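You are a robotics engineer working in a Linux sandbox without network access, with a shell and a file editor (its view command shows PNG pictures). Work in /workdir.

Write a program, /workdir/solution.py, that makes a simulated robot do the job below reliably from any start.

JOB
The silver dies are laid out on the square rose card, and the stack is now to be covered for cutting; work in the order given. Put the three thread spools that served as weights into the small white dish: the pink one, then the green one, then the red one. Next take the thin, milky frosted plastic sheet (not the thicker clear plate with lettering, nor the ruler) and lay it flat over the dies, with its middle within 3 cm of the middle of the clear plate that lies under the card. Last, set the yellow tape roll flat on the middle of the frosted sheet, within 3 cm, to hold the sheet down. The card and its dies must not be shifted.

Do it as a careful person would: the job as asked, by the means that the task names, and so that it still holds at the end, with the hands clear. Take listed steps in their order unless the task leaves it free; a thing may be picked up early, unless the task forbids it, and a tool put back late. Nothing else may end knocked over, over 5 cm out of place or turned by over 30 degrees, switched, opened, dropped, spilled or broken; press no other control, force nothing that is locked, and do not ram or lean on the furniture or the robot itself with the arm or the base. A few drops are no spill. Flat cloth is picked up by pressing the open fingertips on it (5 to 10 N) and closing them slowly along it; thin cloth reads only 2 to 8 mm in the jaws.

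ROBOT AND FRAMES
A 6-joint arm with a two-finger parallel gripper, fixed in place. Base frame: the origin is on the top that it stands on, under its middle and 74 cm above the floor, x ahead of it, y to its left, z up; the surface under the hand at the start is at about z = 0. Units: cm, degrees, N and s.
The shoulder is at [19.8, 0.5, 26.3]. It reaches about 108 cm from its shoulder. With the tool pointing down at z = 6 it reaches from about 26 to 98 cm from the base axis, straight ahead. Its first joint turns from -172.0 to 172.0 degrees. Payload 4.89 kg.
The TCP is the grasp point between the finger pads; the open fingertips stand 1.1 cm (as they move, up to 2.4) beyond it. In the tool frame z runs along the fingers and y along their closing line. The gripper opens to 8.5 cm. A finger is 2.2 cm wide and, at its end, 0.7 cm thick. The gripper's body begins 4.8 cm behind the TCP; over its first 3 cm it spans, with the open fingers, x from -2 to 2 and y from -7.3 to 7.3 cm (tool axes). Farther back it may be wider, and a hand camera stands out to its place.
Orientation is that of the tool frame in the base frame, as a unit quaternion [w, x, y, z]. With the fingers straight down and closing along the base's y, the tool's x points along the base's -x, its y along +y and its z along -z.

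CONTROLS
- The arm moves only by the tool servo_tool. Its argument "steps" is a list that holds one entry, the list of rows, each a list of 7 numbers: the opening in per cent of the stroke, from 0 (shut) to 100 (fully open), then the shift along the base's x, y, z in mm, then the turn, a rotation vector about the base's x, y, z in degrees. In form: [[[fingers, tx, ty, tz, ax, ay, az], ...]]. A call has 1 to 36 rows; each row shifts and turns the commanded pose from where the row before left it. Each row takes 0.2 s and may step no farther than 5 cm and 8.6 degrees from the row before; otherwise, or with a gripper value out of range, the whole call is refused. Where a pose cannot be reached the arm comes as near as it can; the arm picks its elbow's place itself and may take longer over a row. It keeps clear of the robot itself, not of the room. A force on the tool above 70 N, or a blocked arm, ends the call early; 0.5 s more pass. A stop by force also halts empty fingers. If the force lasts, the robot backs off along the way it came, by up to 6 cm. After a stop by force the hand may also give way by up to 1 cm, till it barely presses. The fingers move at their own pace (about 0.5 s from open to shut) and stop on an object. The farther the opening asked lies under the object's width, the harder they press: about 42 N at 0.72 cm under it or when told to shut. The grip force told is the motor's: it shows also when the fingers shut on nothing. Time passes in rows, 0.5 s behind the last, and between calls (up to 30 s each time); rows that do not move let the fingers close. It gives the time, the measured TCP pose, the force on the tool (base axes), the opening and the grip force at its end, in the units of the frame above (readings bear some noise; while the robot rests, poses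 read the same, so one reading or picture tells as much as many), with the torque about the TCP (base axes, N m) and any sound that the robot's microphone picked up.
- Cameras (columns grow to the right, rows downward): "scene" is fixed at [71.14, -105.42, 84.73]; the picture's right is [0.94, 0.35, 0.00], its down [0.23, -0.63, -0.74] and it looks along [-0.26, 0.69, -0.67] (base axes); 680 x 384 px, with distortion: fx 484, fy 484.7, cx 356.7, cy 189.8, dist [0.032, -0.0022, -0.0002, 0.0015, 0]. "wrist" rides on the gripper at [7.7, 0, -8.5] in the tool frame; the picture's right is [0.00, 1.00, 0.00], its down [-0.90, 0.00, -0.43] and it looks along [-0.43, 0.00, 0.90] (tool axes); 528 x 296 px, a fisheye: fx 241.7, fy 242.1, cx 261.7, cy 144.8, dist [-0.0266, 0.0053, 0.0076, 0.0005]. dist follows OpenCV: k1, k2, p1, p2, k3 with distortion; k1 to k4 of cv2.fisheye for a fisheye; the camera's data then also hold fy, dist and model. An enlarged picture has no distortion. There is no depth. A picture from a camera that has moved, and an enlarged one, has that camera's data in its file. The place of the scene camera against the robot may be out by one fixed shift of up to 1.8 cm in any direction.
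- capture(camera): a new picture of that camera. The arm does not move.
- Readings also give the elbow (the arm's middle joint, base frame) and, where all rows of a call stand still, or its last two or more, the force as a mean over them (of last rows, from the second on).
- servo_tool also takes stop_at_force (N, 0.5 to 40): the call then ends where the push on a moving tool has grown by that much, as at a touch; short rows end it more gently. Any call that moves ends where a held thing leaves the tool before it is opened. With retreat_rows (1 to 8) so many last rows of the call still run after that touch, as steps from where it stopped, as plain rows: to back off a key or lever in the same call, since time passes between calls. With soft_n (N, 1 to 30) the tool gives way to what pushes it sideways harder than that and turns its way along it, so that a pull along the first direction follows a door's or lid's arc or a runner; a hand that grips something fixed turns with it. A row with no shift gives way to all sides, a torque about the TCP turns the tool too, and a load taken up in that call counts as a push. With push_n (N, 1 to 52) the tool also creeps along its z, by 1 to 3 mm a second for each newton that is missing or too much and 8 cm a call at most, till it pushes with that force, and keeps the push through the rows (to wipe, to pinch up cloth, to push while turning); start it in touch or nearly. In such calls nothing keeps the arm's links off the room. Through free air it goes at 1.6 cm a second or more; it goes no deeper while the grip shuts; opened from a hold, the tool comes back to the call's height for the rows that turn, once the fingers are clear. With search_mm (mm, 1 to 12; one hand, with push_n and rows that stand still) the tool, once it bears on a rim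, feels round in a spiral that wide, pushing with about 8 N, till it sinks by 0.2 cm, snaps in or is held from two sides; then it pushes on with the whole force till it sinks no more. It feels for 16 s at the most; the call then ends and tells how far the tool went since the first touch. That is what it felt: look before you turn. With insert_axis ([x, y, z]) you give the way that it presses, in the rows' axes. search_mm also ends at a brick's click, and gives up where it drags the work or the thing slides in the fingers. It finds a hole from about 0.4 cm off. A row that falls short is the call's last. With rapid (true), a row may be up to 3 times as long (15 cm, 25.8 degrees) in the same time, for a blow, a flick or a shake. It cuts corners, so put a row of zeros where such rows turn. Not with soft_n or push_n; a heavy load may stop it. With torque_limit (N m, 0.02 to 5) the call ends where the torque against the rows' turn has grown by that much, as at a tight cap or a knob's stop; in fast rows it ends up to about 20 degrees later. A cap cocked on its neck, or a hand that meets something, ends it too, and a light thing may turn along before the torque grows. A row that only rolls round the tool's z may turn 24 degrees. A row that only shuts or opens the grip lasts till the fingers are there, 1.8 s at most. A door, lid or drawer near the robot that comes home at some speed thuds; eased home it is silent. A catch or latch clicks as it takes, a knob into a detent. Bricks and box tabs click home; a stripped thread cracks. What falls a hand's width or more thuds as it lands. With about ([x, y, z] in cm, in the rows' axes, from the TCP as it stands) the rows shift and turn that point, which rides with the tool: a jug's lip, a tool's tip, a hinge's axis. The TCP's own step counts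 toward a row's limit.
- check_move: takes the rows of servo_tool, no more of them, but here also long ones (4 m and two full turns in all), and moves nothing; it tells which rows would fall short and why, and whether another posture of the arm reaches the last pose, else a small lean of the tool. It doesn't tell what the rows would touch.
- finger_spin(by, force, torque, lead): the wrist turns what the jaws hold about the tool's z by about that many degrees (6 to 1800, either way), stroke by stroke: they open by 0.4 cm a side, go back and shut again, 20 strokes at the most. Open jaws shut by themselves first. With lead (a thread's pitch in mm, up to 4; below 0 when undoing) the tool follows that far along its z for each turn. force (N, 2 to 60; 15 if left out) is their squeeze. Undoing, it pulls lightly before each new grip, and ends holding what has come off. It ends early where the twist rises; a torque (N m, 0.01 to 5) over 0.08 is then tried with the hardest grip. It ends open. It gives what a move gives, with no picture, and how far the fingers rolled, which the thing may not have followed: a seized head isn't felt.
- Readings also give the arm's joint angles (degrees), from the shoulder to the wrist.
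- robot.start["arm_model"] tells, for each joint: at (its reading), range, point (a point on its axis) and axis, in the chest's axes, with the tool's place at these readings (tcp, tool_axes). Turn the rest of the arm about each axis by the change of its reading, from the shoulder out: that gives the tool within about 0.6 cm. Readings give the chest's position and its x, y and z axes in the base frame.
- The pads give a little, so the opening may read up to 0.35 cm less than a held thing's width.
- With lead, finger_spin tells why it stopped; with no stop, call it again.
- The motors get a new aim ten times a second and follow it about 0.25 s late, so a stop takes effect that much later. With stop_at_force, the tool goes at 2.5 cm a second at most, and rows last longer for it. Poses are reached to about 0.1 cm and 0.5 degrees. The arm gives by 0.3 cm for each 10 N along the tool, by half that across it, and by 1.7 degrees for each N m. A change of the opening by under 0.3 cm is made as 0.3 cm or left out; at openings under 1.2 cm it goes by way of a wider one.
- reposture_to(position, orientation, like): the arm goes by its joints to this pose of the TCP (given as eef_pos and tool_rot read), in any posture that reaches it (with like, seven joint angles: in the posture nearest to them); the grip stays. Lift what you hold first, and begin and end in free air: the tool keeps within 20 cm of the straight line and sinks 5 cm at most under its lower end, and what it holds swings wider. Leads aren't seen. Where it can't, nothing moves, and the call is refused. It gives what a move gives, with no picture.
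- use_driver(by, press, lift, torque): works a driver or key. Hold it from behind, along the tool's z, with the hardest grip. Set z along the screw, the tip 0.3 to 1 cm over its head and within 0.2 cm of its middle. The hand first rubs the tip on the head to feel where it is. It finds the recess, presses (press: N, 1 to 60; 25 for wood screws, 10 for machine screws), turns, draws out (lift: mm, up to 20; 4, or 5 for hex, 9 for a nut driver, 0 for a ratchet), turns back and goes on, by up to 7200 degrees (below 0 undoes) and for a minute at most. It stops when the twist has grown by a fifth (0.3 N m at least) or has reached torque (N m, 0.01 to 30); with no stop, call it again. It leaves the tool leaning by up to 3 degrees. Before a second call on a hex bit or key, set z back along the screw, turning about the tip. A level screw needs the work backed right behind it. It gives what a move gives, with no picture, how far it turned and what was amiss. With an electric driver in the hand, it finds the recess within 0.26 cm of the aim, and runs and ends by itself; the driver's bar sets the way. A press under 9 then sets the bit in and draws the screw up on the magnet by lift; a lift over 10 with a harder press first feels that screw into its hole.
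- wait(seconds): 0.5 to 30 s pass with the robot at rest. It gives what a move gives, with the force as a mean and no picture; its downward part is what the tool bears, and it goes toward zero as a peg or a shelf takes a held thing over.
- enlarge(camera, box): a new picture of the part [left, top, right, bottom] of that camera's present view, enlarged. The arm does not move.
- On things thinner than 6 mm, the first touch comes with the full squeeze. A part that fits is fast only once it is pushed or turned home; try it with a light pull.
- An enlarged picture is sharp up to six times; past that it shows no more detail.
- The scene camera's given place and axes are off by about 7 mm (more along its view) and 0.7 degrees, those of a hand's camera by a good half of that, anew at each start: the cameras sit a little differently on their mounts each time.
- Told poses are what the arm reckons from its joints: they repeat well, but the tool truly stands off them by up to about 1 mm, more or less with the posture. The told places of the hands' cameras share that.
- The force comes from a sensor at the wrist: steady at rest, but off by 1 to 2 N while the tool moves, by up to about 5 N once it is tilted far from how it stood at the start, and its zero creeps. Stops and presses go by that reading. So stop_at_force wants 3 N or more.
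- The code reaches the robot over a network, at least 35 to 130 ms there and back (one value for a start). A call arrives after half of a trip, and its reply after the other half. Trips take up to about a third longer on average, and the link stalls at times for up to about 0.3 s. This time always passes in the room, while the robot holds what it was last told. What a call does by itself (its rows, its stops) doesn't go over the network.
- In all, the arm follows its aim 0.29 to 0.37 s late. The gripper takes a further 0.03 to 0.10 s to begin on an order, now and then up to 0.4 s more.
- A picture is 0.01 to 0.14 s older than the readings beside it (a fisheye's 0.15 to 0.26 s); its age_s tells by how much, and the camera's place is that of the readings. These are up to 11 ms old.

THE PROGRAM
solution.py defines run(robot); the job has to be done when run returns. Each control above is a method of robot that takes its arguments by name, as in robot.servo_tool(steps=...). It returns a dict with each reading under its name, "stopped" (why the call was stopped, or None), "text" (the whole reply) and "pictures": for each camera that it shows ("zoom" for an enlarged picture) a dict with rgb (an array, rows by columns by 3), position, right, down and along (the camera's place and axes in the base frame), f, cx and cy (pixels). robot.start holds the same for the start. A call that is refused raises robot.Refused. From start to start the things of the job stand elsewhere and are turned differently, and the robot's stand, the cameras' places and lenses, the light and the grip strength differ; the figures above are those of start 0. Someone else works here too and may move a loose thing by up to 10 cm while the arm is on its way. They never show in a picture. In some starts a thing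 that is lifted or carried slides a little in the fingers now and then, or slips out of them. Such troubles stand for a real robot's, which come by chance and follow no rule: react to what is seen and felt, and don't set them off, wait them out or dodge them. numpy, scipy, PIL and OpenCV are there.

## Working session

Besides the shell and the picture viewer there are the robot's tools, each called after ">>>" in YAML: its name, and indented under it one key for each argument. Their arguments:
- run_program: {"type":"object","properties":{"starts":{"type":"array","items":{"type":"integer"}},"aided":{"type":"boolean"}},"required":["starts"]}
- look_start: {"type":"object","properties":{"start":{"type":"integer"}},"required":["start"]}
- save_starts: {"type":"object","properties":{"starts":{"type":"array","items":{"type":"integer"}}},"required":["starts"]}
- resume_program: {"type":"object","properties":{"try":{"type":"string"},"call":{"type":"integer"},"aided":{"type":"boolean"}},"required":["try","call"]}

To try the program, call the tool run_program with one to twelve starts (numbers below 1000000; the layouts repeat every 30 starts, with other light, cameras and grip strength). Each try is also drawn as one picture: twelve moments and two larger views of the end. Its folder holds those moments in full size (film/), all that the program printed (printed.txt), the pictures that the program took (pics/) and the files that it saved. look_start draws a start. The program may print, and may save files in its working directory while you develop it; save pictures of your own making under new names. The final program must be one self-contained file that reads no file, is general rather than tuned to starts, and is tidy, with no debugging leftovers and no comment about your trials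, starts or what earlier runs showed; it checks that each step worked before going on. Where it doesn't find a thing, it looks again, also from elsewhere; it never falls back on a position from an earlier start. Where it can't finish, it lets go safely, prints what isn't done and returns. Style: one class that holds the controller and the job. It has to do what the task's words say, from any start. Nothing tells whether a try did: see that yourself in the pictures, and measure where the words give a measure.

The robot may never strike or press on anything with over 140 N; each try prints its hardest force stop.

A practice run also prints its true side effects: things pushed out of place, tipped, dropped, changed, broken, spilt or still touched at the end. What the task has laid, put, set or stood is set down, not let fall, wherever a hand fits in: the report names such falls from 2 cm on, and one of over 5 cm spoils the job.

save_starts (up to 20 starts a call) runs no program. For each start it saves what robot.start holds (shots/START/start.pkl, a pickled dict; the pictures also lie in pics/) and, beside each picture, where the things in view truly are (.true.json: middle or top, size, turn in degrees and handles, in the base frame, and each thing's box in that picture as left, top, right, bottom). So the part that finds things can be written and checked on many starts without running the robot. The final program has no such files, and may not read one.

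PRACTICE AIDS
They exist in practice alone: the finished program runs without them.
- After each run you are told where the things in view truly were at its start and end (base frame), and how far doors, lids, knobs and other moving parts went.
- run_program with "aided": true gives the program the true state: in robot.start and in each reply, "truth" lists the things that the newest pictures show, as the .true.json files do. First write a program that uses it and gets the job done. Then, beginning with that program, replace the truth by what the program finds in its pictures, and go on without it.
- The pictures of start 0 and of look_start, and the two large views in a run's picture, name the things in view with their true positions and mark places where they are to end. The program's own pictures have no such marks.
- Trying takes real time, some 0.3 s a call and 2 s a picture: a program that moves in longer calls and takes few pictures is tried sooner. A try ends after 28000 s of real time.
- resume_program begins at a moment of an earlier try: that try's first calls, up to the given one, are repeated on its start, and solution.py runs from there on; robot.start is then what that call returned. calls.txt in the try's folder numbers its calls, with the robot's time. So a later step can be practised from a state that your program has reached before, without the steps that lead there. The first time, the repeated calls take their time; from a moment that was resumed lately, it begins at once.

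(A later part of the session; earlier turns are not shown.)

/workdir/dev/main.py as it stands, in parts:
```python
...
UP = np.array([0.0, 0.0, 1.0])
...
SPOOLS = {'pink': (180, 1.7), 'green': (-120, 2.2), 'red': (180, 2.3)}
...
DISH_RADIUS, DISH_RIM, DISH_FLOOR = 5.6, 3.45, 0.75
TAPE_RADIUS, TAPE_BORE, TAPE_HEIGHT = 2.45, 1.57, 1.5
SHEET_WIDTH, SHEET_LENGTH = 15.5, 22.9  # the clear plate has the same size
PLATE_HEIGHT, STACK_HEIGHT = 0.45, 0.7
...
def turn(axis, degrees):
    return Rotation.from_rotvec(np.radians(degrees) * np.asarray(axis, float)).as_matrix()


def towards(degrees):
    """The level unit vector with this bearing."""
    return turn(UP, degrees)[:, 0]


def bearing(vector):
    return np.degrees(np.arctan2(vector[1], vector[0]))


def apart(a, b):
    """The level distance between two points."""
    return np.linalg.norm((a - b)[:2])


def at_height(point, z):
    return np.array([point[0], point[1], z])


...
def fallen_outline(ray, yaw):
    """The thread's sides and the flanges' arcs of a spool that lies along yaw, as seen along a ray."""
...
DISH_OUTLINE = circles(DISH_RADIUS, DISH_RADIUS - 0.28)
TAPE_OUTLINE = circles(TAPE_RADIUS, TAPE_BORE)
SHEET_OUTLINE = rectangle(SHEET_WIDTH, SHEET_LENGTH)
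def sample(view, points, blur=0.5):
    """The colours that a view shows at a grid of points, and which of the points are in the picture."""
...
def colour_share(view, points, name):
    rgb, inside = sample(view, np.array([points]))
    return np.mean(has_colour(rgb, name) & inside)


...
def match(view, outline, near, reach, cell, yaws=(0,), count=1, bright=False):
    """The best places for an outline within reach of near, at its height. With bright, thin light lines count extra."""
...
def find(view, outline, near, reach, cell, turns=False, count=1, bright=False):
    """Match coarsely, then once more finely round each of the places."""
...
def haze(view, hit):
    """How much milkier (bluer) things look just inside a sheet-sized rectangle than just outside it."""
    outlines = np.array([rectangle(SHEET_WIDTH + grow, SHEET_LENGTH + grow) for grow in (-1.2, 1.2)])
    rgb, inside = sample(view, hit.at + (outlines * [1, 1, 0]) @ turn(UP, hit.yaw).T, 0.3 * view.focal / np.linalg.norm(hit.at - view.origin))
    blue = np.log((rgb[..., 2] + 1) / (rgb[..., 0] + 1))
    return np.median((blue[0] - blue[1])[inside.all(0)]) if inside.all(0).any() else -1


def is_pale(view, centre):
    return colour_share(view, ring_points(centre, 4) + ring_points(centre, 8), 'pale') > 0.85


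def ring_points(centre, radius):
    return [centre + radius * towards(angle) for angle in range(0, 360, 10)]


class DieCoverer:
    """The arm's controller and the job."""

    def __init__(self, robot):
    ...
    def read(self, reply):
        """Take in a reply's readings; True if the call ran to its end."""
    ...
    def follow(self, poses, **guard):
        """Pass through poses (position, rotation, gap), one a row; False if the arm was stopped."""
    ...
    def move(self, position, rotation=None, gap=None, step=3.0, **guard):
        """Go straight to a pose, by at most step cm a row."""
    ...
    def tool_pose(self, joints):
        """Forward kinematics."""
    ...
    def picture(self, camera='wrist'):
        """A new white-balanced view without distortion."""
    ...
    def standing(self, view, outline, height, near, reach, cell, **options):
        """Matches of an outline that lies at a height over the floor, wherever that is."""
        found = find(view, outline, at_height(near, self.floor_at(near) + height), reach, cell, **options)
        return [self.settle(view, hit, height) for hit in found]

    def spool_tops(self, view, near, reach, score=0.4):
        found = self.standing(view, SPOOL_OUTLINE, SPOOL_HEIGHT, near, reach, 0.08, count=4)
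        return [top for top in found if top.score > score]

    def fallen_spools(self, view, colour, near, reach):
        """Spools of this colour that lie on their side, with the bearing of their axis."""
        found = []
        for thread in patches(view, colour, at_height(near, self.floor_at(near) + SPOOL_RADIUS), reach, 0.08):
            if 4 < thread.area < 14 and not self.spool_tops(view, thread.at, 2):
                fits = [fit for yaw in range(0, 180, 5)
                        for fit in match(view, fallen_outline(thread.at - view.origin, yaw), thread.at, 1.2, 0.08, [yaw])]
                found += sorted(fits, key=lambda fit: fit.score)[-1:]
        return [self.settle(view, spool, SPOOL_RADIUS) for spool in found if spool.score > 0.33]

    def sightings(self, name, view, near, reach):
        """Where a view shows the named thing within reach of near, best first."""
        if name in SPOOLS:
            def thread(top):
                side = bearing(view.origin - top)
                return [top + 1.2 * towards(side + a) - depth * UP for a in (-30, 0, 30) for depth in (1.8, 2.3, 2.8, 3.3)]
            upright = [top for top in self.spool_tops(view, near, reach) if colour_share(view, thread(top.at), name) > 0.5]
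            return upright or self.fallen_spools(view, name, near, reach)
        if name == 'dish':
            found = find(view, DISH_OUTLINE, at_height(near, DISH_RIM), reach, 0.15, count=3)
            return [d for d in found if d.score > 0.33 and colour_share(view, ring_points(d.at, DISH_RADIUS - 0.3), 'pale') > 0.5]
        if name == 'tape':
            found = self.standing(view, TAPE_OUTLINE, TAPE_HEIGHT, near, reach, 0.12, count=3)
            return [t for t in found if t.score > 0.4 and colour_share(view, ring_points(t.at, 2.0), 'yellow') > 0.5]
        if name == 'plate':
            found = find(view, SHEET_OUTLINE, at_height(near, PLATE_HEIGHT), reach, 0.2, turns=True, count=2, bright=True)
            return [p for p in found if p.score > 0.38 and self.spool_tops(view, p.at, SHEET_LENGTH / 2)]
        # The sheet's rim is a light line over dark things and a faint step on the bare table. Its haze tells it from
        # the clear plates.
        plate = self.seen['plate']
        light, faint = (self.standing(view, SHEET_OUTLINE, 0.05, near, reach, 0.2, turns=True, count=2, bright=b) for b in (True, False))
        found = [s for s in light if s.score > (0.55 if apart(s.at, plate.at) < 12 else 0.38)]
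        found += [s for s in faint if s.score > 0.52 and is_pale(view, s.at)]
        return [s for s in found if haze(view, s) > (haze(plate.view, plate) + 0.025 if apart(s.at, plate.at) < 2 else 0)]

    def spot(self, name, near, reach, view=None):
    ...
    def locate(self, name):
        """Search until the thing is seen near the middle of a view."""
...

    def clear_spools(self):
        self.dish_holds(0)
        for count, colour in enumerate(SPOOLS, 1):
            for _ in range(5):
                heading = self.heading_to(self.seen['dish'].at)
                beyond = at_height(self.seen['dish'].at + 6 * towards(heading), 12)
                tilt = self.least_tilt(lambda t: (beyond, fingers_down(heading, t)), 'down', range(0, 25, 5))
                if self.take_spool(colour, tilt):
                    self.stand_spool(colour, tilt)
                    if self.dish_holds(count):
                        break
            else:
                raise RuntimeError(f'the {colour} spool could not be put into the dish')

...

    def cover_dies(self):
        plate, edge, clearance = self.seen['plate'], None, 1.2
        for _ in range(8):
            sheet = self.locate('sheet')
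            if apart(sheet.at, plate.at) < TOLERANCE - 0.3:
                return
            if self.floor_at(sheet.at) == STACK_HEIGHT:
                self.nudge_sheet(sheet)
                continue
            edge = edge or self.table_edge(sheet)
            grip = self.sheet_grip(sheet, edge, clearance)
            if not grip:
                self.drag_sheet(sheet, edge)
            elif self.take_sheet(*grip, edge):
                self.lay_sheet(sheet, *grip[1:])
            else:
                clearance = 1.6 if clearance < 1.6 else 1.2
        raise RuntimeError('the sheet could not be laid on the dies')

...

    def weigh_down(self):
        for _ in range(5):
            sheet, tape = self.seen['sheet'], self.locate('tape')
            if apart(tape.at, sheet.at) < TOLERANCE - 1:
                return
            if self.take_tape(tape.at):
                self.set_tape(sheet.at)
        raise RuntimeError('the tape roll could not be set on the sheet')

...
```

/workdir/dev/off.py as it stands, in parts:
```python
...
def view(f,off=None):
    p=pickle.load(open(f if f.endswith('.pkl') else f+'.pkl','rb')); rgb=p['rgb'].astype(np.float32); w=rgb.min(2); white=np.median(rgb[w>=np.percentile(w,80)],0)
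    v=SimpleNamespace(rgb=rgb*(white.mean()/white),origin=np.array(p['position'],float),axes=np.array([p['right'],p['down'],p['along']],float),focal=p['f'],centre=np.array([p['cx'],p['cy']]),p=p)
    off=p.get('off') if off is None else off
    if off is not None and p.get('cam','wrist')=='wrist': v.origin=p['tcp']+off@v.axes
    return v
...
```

```bash
cd /workdir/runs/028_start58 && awk '/^60 /{f=1} /^97 /{f=0} f' log.txt | cut -c1-230
```

```text
60 clear_spools/take_spool/rise/move 84.5 p [71.29, -40.89, 11.24] F [0.7, 0.6, -0.5] gap 2.75 
      SPOOLS [([92.8, -4.6, 2.9], 0), ([94.6, -2.3, 2.9], 0), ([71.3, -41.0, 9.0], 0)]
61 clear_spools/stand_spool/move 87.9 p [88.47, -13.34, 11.78] F [0.6, 0.3, -0.2] gap 1.71 STOP stopped in row 14: the held thing left the tool; the commanded pose is
      SPOOLS [([92.8, -4.6, 2.9], 0), ([94.6, -2.3, 2.9], 0), ([75.4, -8.7, 1.4], 90)]
62 dish_holds/locate/look/rise/move 89.2 p [88.48, -13.35, 16.03] F [0.4, 0.2, -0.6] gap 1.71 
63 clear_spools/dish_holds/locate/look/set_gap 90.9 p [88.48, -13.35, 16.01] F [0.2, 0.4, -0.2] gap 8.53 
64 clear_spools/dish_holds/locate/look/swing 92.3 p [86.18, -3.51, 26.98] F [0.3, -0.1, 0.0] gap 8.53 
65 clear_spools/dish_holds/locate/look/picture PIC wrist
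      find 5.6 [94.22 -3.92]0:0.70 [95.49  6.67]0:0.34 [92.19 -3.69]0:0.13
   see dish [(array([94.22, -3.92,  3.45]), 0.0, 0.7), (array([95.49,  6.67,  3.45]), 0.0, 0.34)]
      find 1.4 [94.44 -2.37]0:0.88 [92.72 -4.63]0:0.82 [91.81 -7.31]0:0.18 [91.61 -4.65]0:0.16
66 clear_spools/take_spool/locate/look/swing 94.6 p [80.6, -11.99, 26.95] F [0.6, 0.5, -0.1] gap 8.53 
67 clear_spools/take_spool/locate/look/picture PIC wrist
      find 1.4 [94.98 -2.32]0:0.85 [93.21 -4.65]0:0.76 [75.23 -9.21]0:0.19 [74.97 -8.49]0:0.15
      find 1.4 [75.23 -9.23]0:0.19 [75.17 -9.23]0:0.19 [74.97 -8.49]0:0.14 [76.22 -9.5 ]0:0.13
   see red [(array([75.45, -8.93,  1.4 ]), 140.0, 0.61)]
68 clear_spools/take_spool/locate/look/swing 97.5 p [67.51, -7.87, 27.0] F [0.4, 0.2, 0.1] gap 8.53 
69 clear_spools/take_spool/locate/look/picture PIC wrist
      find 1.4 [74.36 -9.01]0:0.17 [74.9  -9.49]0:0.16 [73.01 -7.86]0:0.15 [73.68 -8.45]0:0.11
      find 1.4 [74.34 -9.01]0:0.17 [74.41 -9.22]0:0.16 [74.87 -9.49]0:0.16 [73.66 -8.46]0:0.11
   see red [(array([75.68, -9.03,  1.4 ]), 140.0, 0.65)]
70 clear_spools/take_spool/right_spool/set_gap 99.8 p [67.51, -7.87, 27.0] F [0.5, 0.3, 0.0] gap 5.05 
71 clear_spools/take_spool/right_spool/swing 101.8 p [75.71, -9.05, 13.4] F [0.8, 0.8, -0.1] gap 5.05 
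72 clear_spools/take_spool/right_spool/move 102.9 p [74.98, -8.48, 8.74] F [1.0, 0.8, 0.6] gap 5.05 
73 clear_spools/take_spool/right_spool/move 106.0 p [75.04, -8.53, 2.85] F [1.3, 1.1, 0.3] gap 5.05 
74 clear_spools/take_spool/right_spool/set_gap 107.7 p [75.03, -8.53, 2.88] F [1.3, 0.9, 1.2] gap 1.68 
      SPOOLS [([92.8, -4.6, 2.9], 0), ([94.6, -2.3, 2.9], 0), ([75.6, -9.0, 1.5], 88)]
75 clear_spools/take_spool/right_spool/rise/move 109.6 p [75.05, -8.54, 13.9] F [1.1, 1.4, -1.1] gap 1.68 
      SPOOLS [([92.8, -4.6, 2.9], 0), ([94.6, -2.3, 2.9], 0), ([75.6, -9.0, 12.5], 88)]
76 clear_spools/take_spool/right_spool/swing 113.4 p [82.11, -26.16, 16.14] F [1.1, 1.7, -0.4] gap 1.68 
      SPOOLS [([92.8, -4.6, 2.9], 0), ([94.6, -2.3, 2.9], 0), ([83.4, -26.4, 15.3], 169)]
77 clear_spools/take_spool/right_spool/move 118.3 p [80.93, -25.87, 5.55] F [1.4, 0.8, 0.2] gap 0.0 STOP stopped in row 12: the held thing left the tool; the commanded pose is
      SPOOLS [([92.8, -4.6, 2.9], 0), ([94.6, -2.3, 2.9], 0), ([86.0, -26.5, 1.4], 90)]
78 clear_spools/take_spool/right_spool/set_gap 120.0 p [80.93, -25.88, 5.56] F [1.4, 1.1, -0.6] gap 5.05 
79 take_spool/locate/look/rise/move 122.0 p [80.93, -25.92, 16.01] F [1.5, 1.2, -0.9] gap 5.05 
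80 clear_spools/take_spool/locate/look/set_gap 123.5 p [80.94, -25.92, 16.01] F [1.4, 1.5, -1.0] gap 8.53 
81 clear_spools/take_spool/locate/look/swing 127.7 p [74.57, -23.54, 26.98] F [0.4, 0.0, -0.6] gap 8.53 
82 clear_spools/take_spool/locate/look/picture PIC wrist
      find 1.4 [ 82.36 -25.8 ]0:0.25 [ 85.49 -26.43]0:0.20 [ 84.98 -26.49]0:0.16 [ 83.22 -25.88]0:0.14
      find 1.4 [ 85.48 -26.44]0:0.19 [ 84.98 -26.48]0:0.16 [ 85.31 -26.15]0:0.16 [ 87.97 -28.32]0:0.12
   see red [(array([ 86.2, -26.7,   1.4]), 170.0, 0.56)]
83 clear_spools/take_spool/right_spool/set_gap 129.8 p [74.57, -23.54, 26.97] F [0.7, 0.1, -0.3] gap 5.05 
84 clear_spools/take_spool/right_spool/swing 131.8 p [86.16, -26.7, 13.4] F [0.5, 0.8, -0.1] gap 5.05 
85 clear_spools/take_spool/right_spool/move 132.9 p [85.46, -26.59, 8.82] F [1.0, 1.0, 0.2] gap 5.05 
86 clear_spools/take_spool/right_spool/move 136.0 p [85.41, -26.55, 2.76] F [1.1, 1.3, 0.0] gap 5.05 
87 clear_spools/take_spool/right_spool/set_gap 137.5 p [85.41, -26.55, 2.76] F [1.2, 1.3, 0.2] gap 1.68 
      SPOOLS [([92.8, -4.6, 2.9], 0), ([94.6, -2.3, 2.9], 0), ([86.0, -26.7, 1.4], 90)]
88 clear_spools/take_spool/right_spool/rise/move 139.4 p [85.39, -26.55, 14.03] F [1.4, 1.3, -1.0] gap 1.68 
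      SPOOLS [([92.8, -4.6, 2.9], 0), ([94.6, -2.3, 2.9], 0), ([86.0, -26.7, 12.6], 90)]
89 clear_spools/take_spool/right_spool/swing 144.0 p [82.11, -26.16, 16.2] F [1.5, 0.9, -0.9] gap 1.68 
      SPOOLS [([92.8, -4.6, 2.9], 0), ([94.6, -2.3, 2.9], 0), ([83.4, -26.4, 15.3], 10)]
90 clear_spools/take_spool/right_spool/move 149.1 p [80.88, -25.97, 5.08] F [1.5, 1.0, -0.6] gap 1.65 
      SPOOLS [([92.8, -4.6, 2.9], 0), ([94.6, -2.3, 2.9], 0), ([82.2, -26.2, 4.1], 13)]
91 clear_spools/take_spool/right_spool/move 153.7 p [80.9, -25.93, 3.39] F [1.6, 1.2, 0.0] gap 1.65 STOP stopped in row 20: the force on the tool changed by as much as was ask
      SPOOLS [([92.8, -4.6, 2.9], 0), ([94.6, -2.3, 2.9], 0), ([82.2, -26.2, 2.4], 13)]
92 clear_spools/take_spool/right_spool/set_gap 155.2 p [80.9, -25.93, 3.39] F [1.3, 1.3, -0.2] gap 4.96 
      SPOOLS [([92.8, -4.6, 2.9], 0), ([94.6, -2.3, 2.9], 0), ([81.6, -26.3, 2.2], 0)]
93 take_spool/locate/look/rise/move 157.3 p [80.92, -25.93, 15.94] F [1.5, 1.1, -1.2] gap 4.96 
94 clear_spools/take_spool/locate/look/set_gap 158.8 p [80.93, -25.93, 15.93] F [1.5, 1.2, -1.2] gap 8.53 
95 clear_spools/take_spool/locate/look/swing 163.1 p [74.58, -23.53, 27.03] F [0.4, 0.2, -0.4] gap 8.53 
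96 clear_spools/take_spool/locate/look/picture PIC wrist
      find 1.4 [ 81.4 -26.5]0:0.76 [ 73.44 -37.89]0:0.22 [ 80.38 -25.94]0:0.17 [ 79.71 -25.97]0:0.13
   see red [(array([ 81.4, -26.5,   4.3]), 0.0, 0.76)]
```

```bash
cd /workdir/dev && cp main.py main_v2.py && awk 'length>120{print NR": "length": "$0}' main.py; python3 -m pyflakes main.py 2>&1 | head; python3 -m pycodestyle --max-line-length=120 main.py 2>&1 | head -40
```

```text
195: 123:         found.append(SimpleNamespace(at=np.tensordot(weight, points, 2) / weight.sum(), yaw=yaws[index], score=best[peak]))
225: 142:     rgb, inside = sample(view, hit.at + (outlines * [1, 1, 0]) @ turn(UP, hit.yaw).T, 0.3 * view.focal / np.linalg.norm(hit.at - view.origin))
279: 127:         return self.follow([(self.position + part * shift, Rotation.from_rotvec(part * twist).as_matrix() @ self.rotation, gap)
299: 123:         for angle, zero, point, axis in reversed(list(zip(joints, *(self.model[key] for key in ('at', 'point', 'axis'))))):
327: 122:         for place, turned, joints in [(*self.tool_pose(joints), joints) for joints in way] + [(position, rotation, goal)]:
360: 125:         local = SimpleNamespace(**{**vars(view), 'origin': (view.origin - self.position) @ frame, 'axes': view.axes @ frame})
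412: 122:                         for fit in match(view, fallen_outline(thread.at - view.origin, yaw), thread.at, 1.2, 0.08, [yaw])]
421: 123:                 return [top + 1.2 * towards(side + a) - depth * UP for a in (-30, 0, 30) for depth in (1.8, 2.3, 2.8, 3.3)]
422: 123:             upright = [top for top in self.spool_tops(view, near, reach) if colour_share(view, thread(top.at), name) > 0.5]
426: 130:             return [d for d in found if d.score > 0.33 and colour_share(view, ring_points(d.at, DISH_RADIUS - 0.3), 'pale') > 0.5]
431: 122:             found = find(view, SHEET_OUTLINE, at_height(near, PLATE_HEIGHT), reach, 0.2, turns=True, count=2, bright=True)
436: 137:         light, faint = (self.standing(view, SHEET_OUTLINE, 0.05, near, reach, 0.2, turns=True, count=2, bright=b) for b in (True, False))
439: 122:         return [s for s in found if haze(view, s) > (haze(plate.view, plate) + 0.025 if apart(s.at, plate.at) < 2 else 0)]
450: 125:         return any(hit.score > score and apart(hit.at, place) < 0.7 for hit in find(self.picture(), outline, place, 1, 0.12))
628: 122:         if self.move(entry, rotation, step=2, stop_at_force=8) and self.move(position, rotation, step=1, stop_at_force=6):
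791: 126:         steps = [('finding the plate', lambda: self.locate('plate')), ('putting the spools into the dish', self.clear_spools),
792: 124:                  ('laying the sheet on the dies', self.cover_dies), ('setting the tape roll on the sheet', self.weigh_down),
python3.13: No module named pyflakes
python3.13: No module named pycodestyle
```

```bash
cd /workdir/dev && cat > tidy.py <<'EOF'
s = open('main.py').read()
def rep(a, b):
    global s
    assert s.count(a) == 1, (s.count(a), a)
    s = s.replace(a, b)

rep("""        found.append(SimpleNamespace(at=np.tensordot(weight, points, 2) / weight.sum(), yaw=yaws[index], score=best[peak]))
""", """        middle = np.tensordot(weight, points, 2) / weight.sum()
        found.append(SimpleNamespace(at=middle, yaw=yaws[index], score=best[peak]))
""")
rep("""    rgb, inside = sample(view, hit.at + (outlines * [1, 1, 0]) @ turn(UP, hit.yaw).T, 0.3 * view.focal / np.linalg.norm(hit.at - view.origin))
""", """    blur = 0.3 * view.focal / np.linalg.norm(hit.at - view.origin)
    rgb, inside = sample(view, hit.at + (outlines * [1, 1, 0]) @ turn(UP, hit.yaw).T, blur)
""")
rep("""        return self.follow([(self.position + part * shift, Rotation.from_rotvec(part * twist).as_matrix() @ self.rotation, gap)
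                            for part in np.arange(1, count + 1) / count], **guard)
""", """        poses = [(self.position + part * shift, Rotation.from_rotvec(part * twist).as_matrix() @ self.rotation, gap)
                 for part in np.arange(1, count + 1) / count]
        return self.follow(poses, **guard)
""")
rep("""        for angle, zero, point, axis in reversed(list(zip(joints, *(self.model[key] for key in ('at', 'point', 'axis'))))):
""", """        chain = list(zip(joints, self.model['at'], self.model['point'], self.model['axis']))
        for angle, zero, point, axis in reversed(chain):
""")
rep("""        for place, turned, joints in [(*self.tool_pose(joints), joints) for joints in way] + [(position, rotation, goal)]:
""", """        stops = [(*self.tool_pose(joints), joints) for joints in way] + [(position, rotation, goal)]
        for place, turned, joints in stops:
""")
rep("""        local = SimpleNamespace(**{**vars(view), 'origin': (view.origin - self.position) @ frame, 'axes': view.axes @ frame})
""", """        local = SimpleNamespace(**vars(view))
        local.origin, local.axes = (view.origin - self.position) @ frame, view.axes @ frame
""")
rep("""                fits = [fit for yaw in range(0, 180, 5)
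                        for fit in match(view, fallen_outline(thread.at - view.origin, yaw), thread.at, 1.2, 0.08, [yaw])]
""", """                ray = thread.at - view.origin
                fits = [fit for yaw in range(0, 180, 5)
                        for fit in match(view, fallen_outline(ray, yaw), thread.at, 1.2, 0.08, [yaw])]
""")
rep("""    def sightings(self, name, view, near, reach):
        \"\"\"Where a view shows the named thing within reach of near, best first.\"\"\"
        if name in SPOOLS:
            def thread(top):
                side = bearing(view.origin - top)
                return [top + 1.2 * towards(side + a) - depth * UP for a in (-30, 0, 30) for depth in (1.8, 2.3, 2.8, 3.3)]
            upright = [top for top in self.spool_tops(view, near, reach) if colour_share(view, thread(top.at), name) > 0.5]
            return upright or self.fallen_spools(view, name, near, reach)
        if name == 'dish':
            found = find(view, DISH_OUTLINE, at_height(near, DISH_RIM), reach, 0.15, count=3)
            return [d for d in found if d.score > 0.33 and colour_share(view, ring_points(d.at, DISH_RADIUS - 0.3), 'pale') > 0.5]
        if name == 'tape':
            found = self.standing(view, TAPE_OUTLINE, TAPE_HEIGHT, near, reach, 0.12, count=3)
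            return [t for t in found if t.score > 0.4 and colour_share(view, ring_points(t.at, 2.0), 'yellow') > 0.5]
        if name == 'plate':
            found = find(view, SHEET_OUTLINE, at_height(near, PLATE_HEIGHT), reach, 0.2, turns=True, count=2, bright=True)
            return [p for p in found if p.score > 0.38 and self.spool_tops(view, p.at, SHEET_LENGTH / 2)]
        # The sheet's rim is a light line over dark things and a faint step on the bare table. Its haze tells it from
        # the clear plates.
        plate = self.seen['plate']
        light, faint = (self.standing(view, SHEET_OUTLINE, 0.05, near, reach, 0.2, turns=True, count=2, bright=b) for b in (True, False))
        found = [s for s in light if s.score > (0.55 if apart(s.at, plate.at) < 12 else 0.38)]
        found += [s for s in faint if s.score > 0.52 and is_pale(view, s.at)]
        return [s for s in found if haze(view, s) > (haze(plate.view, plate) + 0.025 if apart(s.at, plate.at) < 2 else 0)]
""", """    def upright_spools(self, view, colour, near, reach):
        \"\"\"The tops of standing spools whose thread, on the side towards the camera, has this colour.\"\"\"
        def thread(top):
            side = bearing(view.origin - top)
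            return [top + 1.2 * towards(side + a) - depth * UP for a in (-30, 0, 30) for depth in (1.8, 2.3, 2.8, 3.3)]

        return [top for top in self.spool_tops(view, near, reach) if colour_share(view, thread(top.at), colour) > 0.5]

    def sheets(self, view, near, reach):
        \"\"\"The frosted sheet's rim is a light line over dark things and a faint step on the bare table.

        Its haze tells it from the clear plates.
        \"\"\"
        def rims(bright):
            return self.standing(view, SHEET_OUTLINE, 0.05, near, reach, 0.2, turns=True, count=2, bright=bright)

        plate = self.seen['plate']
        found = [s for s in rims(True) if s.score > (0.55 if apart(s.at, plate.at) < 12 else 0.38)]
        found += [s for s in rims(False) if s.score > 0.52 and is_pale(view, s.at)]
        bare_plate = haze(plate.view, plate)
        return [s for s in found if haze(view, s) > (bare_plate + 0.025 if apart(s.at, plate.at) < 2 else 0)]

    def sightings(self, name, view, near, reach):
        \"\"\"Where a view shows the named thing within reach of near, best first.\"\"\"
        if name in SPOOLS:
            return self.upright_spools(view, name, near, reach) or self.fallen_spools(view, name, near, reach)
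        if name == 'dish':
            found = find(view, DISH_OUTLINE, at_height(near, DISH_RIM), reach, 0.15, count=3)
            return [dish for dish in found if dish.score > 0.33
                    and colour_share(view, ring_points(dish.at, DISH_RADIUS - 0.3), 'pale') > 0.5]
        if name == 'tape':
            found = self.standing(view, TAPE_OUTLINE, TAPE_HEIGHT, near, reach, 0.12, count=3)
            return [tape for tape in found if tape.score > 0.4
                    and colour_share(view, ring_points(tape.at, 2.0), 'yellow') > 0.5]
        if name == 'plate':
            near = at_height(near, PLATE_HEIGHT)
            found = find(view, SHEET_OUTLINE, near, reach, 0.2, turns=True, count=2, bright=True)
            return [p for p in found if p.score > 0.38 and self.spool_tops(view, p.at, SHEET_LENGTH / 2)]
        return self.sheets(view, near, reach)
""")
rep("""        return any(hit.score > score and apart(hit.at, place) < 0.7 for hit in find(self.picture(), outline, place, 1, 0.12))
""", """        found = find(self.picture(), outline, place, 1, 0.12)
        return any(hit.score > score and apart(hit.at, place) < 0.7 for hit in found)
""")
rep("""        if self.move(entry, rotation, step=2, stop_at_force=8) and self.move(position, rotation, step=1, stop_at_force=6):
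""", """        lined_up = self.move(entry, rotation, step=2, stop_at_force=8)
        if lined_up and self.move(position, rotation, step=1, stop_at_force=6):
""")
rep("""        steps = [('finding the plate', lambda: self.locate('plate')), ('putting the spools into the dish', self.clear_spools),
                 ('laying the sheet on the dies', self.cover_dies), ('setting the tape roll on the sheet', self.weigh_down),
                 ('the last check', self.check)]
""", """        steps = [('finding the plate', lambda: self.locate('plate')),
                 ('putting the spools into the dish', self.clear_spools),
                 ('laying the sheet on the dies', self.cover_dies),
                 ('setting the tape roll on the sheet', self.weigh_down),
                 ('the last check', self.check)]
""")
rep("""def is_pale(view, centre):
    return colour_share(view, ring_points(centre, 4) + ring_points(centre, 8), 'pale') > 0.85


def ring_points(centre, radius):
    return [centre + radius * towards(angle) for angle in range(0, 360, 10)]
""", """def ring_points(centre, radius):
    return [centre + radius * towards(angle) for angle in range(0, 360, 10)]


def is_pale(view, centre):
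    return colour_share(view, ring_points(centre, 4) + ring_points(centre, 8), 'pale') > 0.85
""")
rep("""    def clear_spools(self):
""", """    def clear_spools(self):
        \"\"\"Move the spools in their order, each till it is seen in the dish.\"\"\"
""")
rep("""    def cover_dies(self):
""", """    def cover_dies(self):
        \"\"\"Work on the sheet till it is seen lying over the middle of the plate.\"\"\"
""")
rep("""    def weigh_down(self):
""", """    def weigh_down(self):
        \"\"\"Move the roll till it is seen on the middle of the sheet.\"\"\"
""")
open('main.py', 'w').write(s)
EOF
python3 tidy.py && awk 'length>120{print NR": "length": "$0}' main.py; python3 -c "import main; print('ok')"
python3 - <<'EOF'
import ast,re
src=open('/workdir/dev/main.py').read()
t=ast.parse(src)
names=[]
for n in ast.walk(t):
    if isinstance(n,ast.FunctionDef): names.append(n.name)
for n in t.body:
    if isinstance(n,ast.Assign):
        for x in ast.walk(n.targets[0]):
            if isinstance(x,ast.Name): names.append(x.id)
print([n for n in names if len(re.findall(r'\b'+n+r'\b',src))<2])
EOF
cp main.py ../solution.py; wc -l ../solution.py
```

```text
ok
['__init__']
834 ../solution.py
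```

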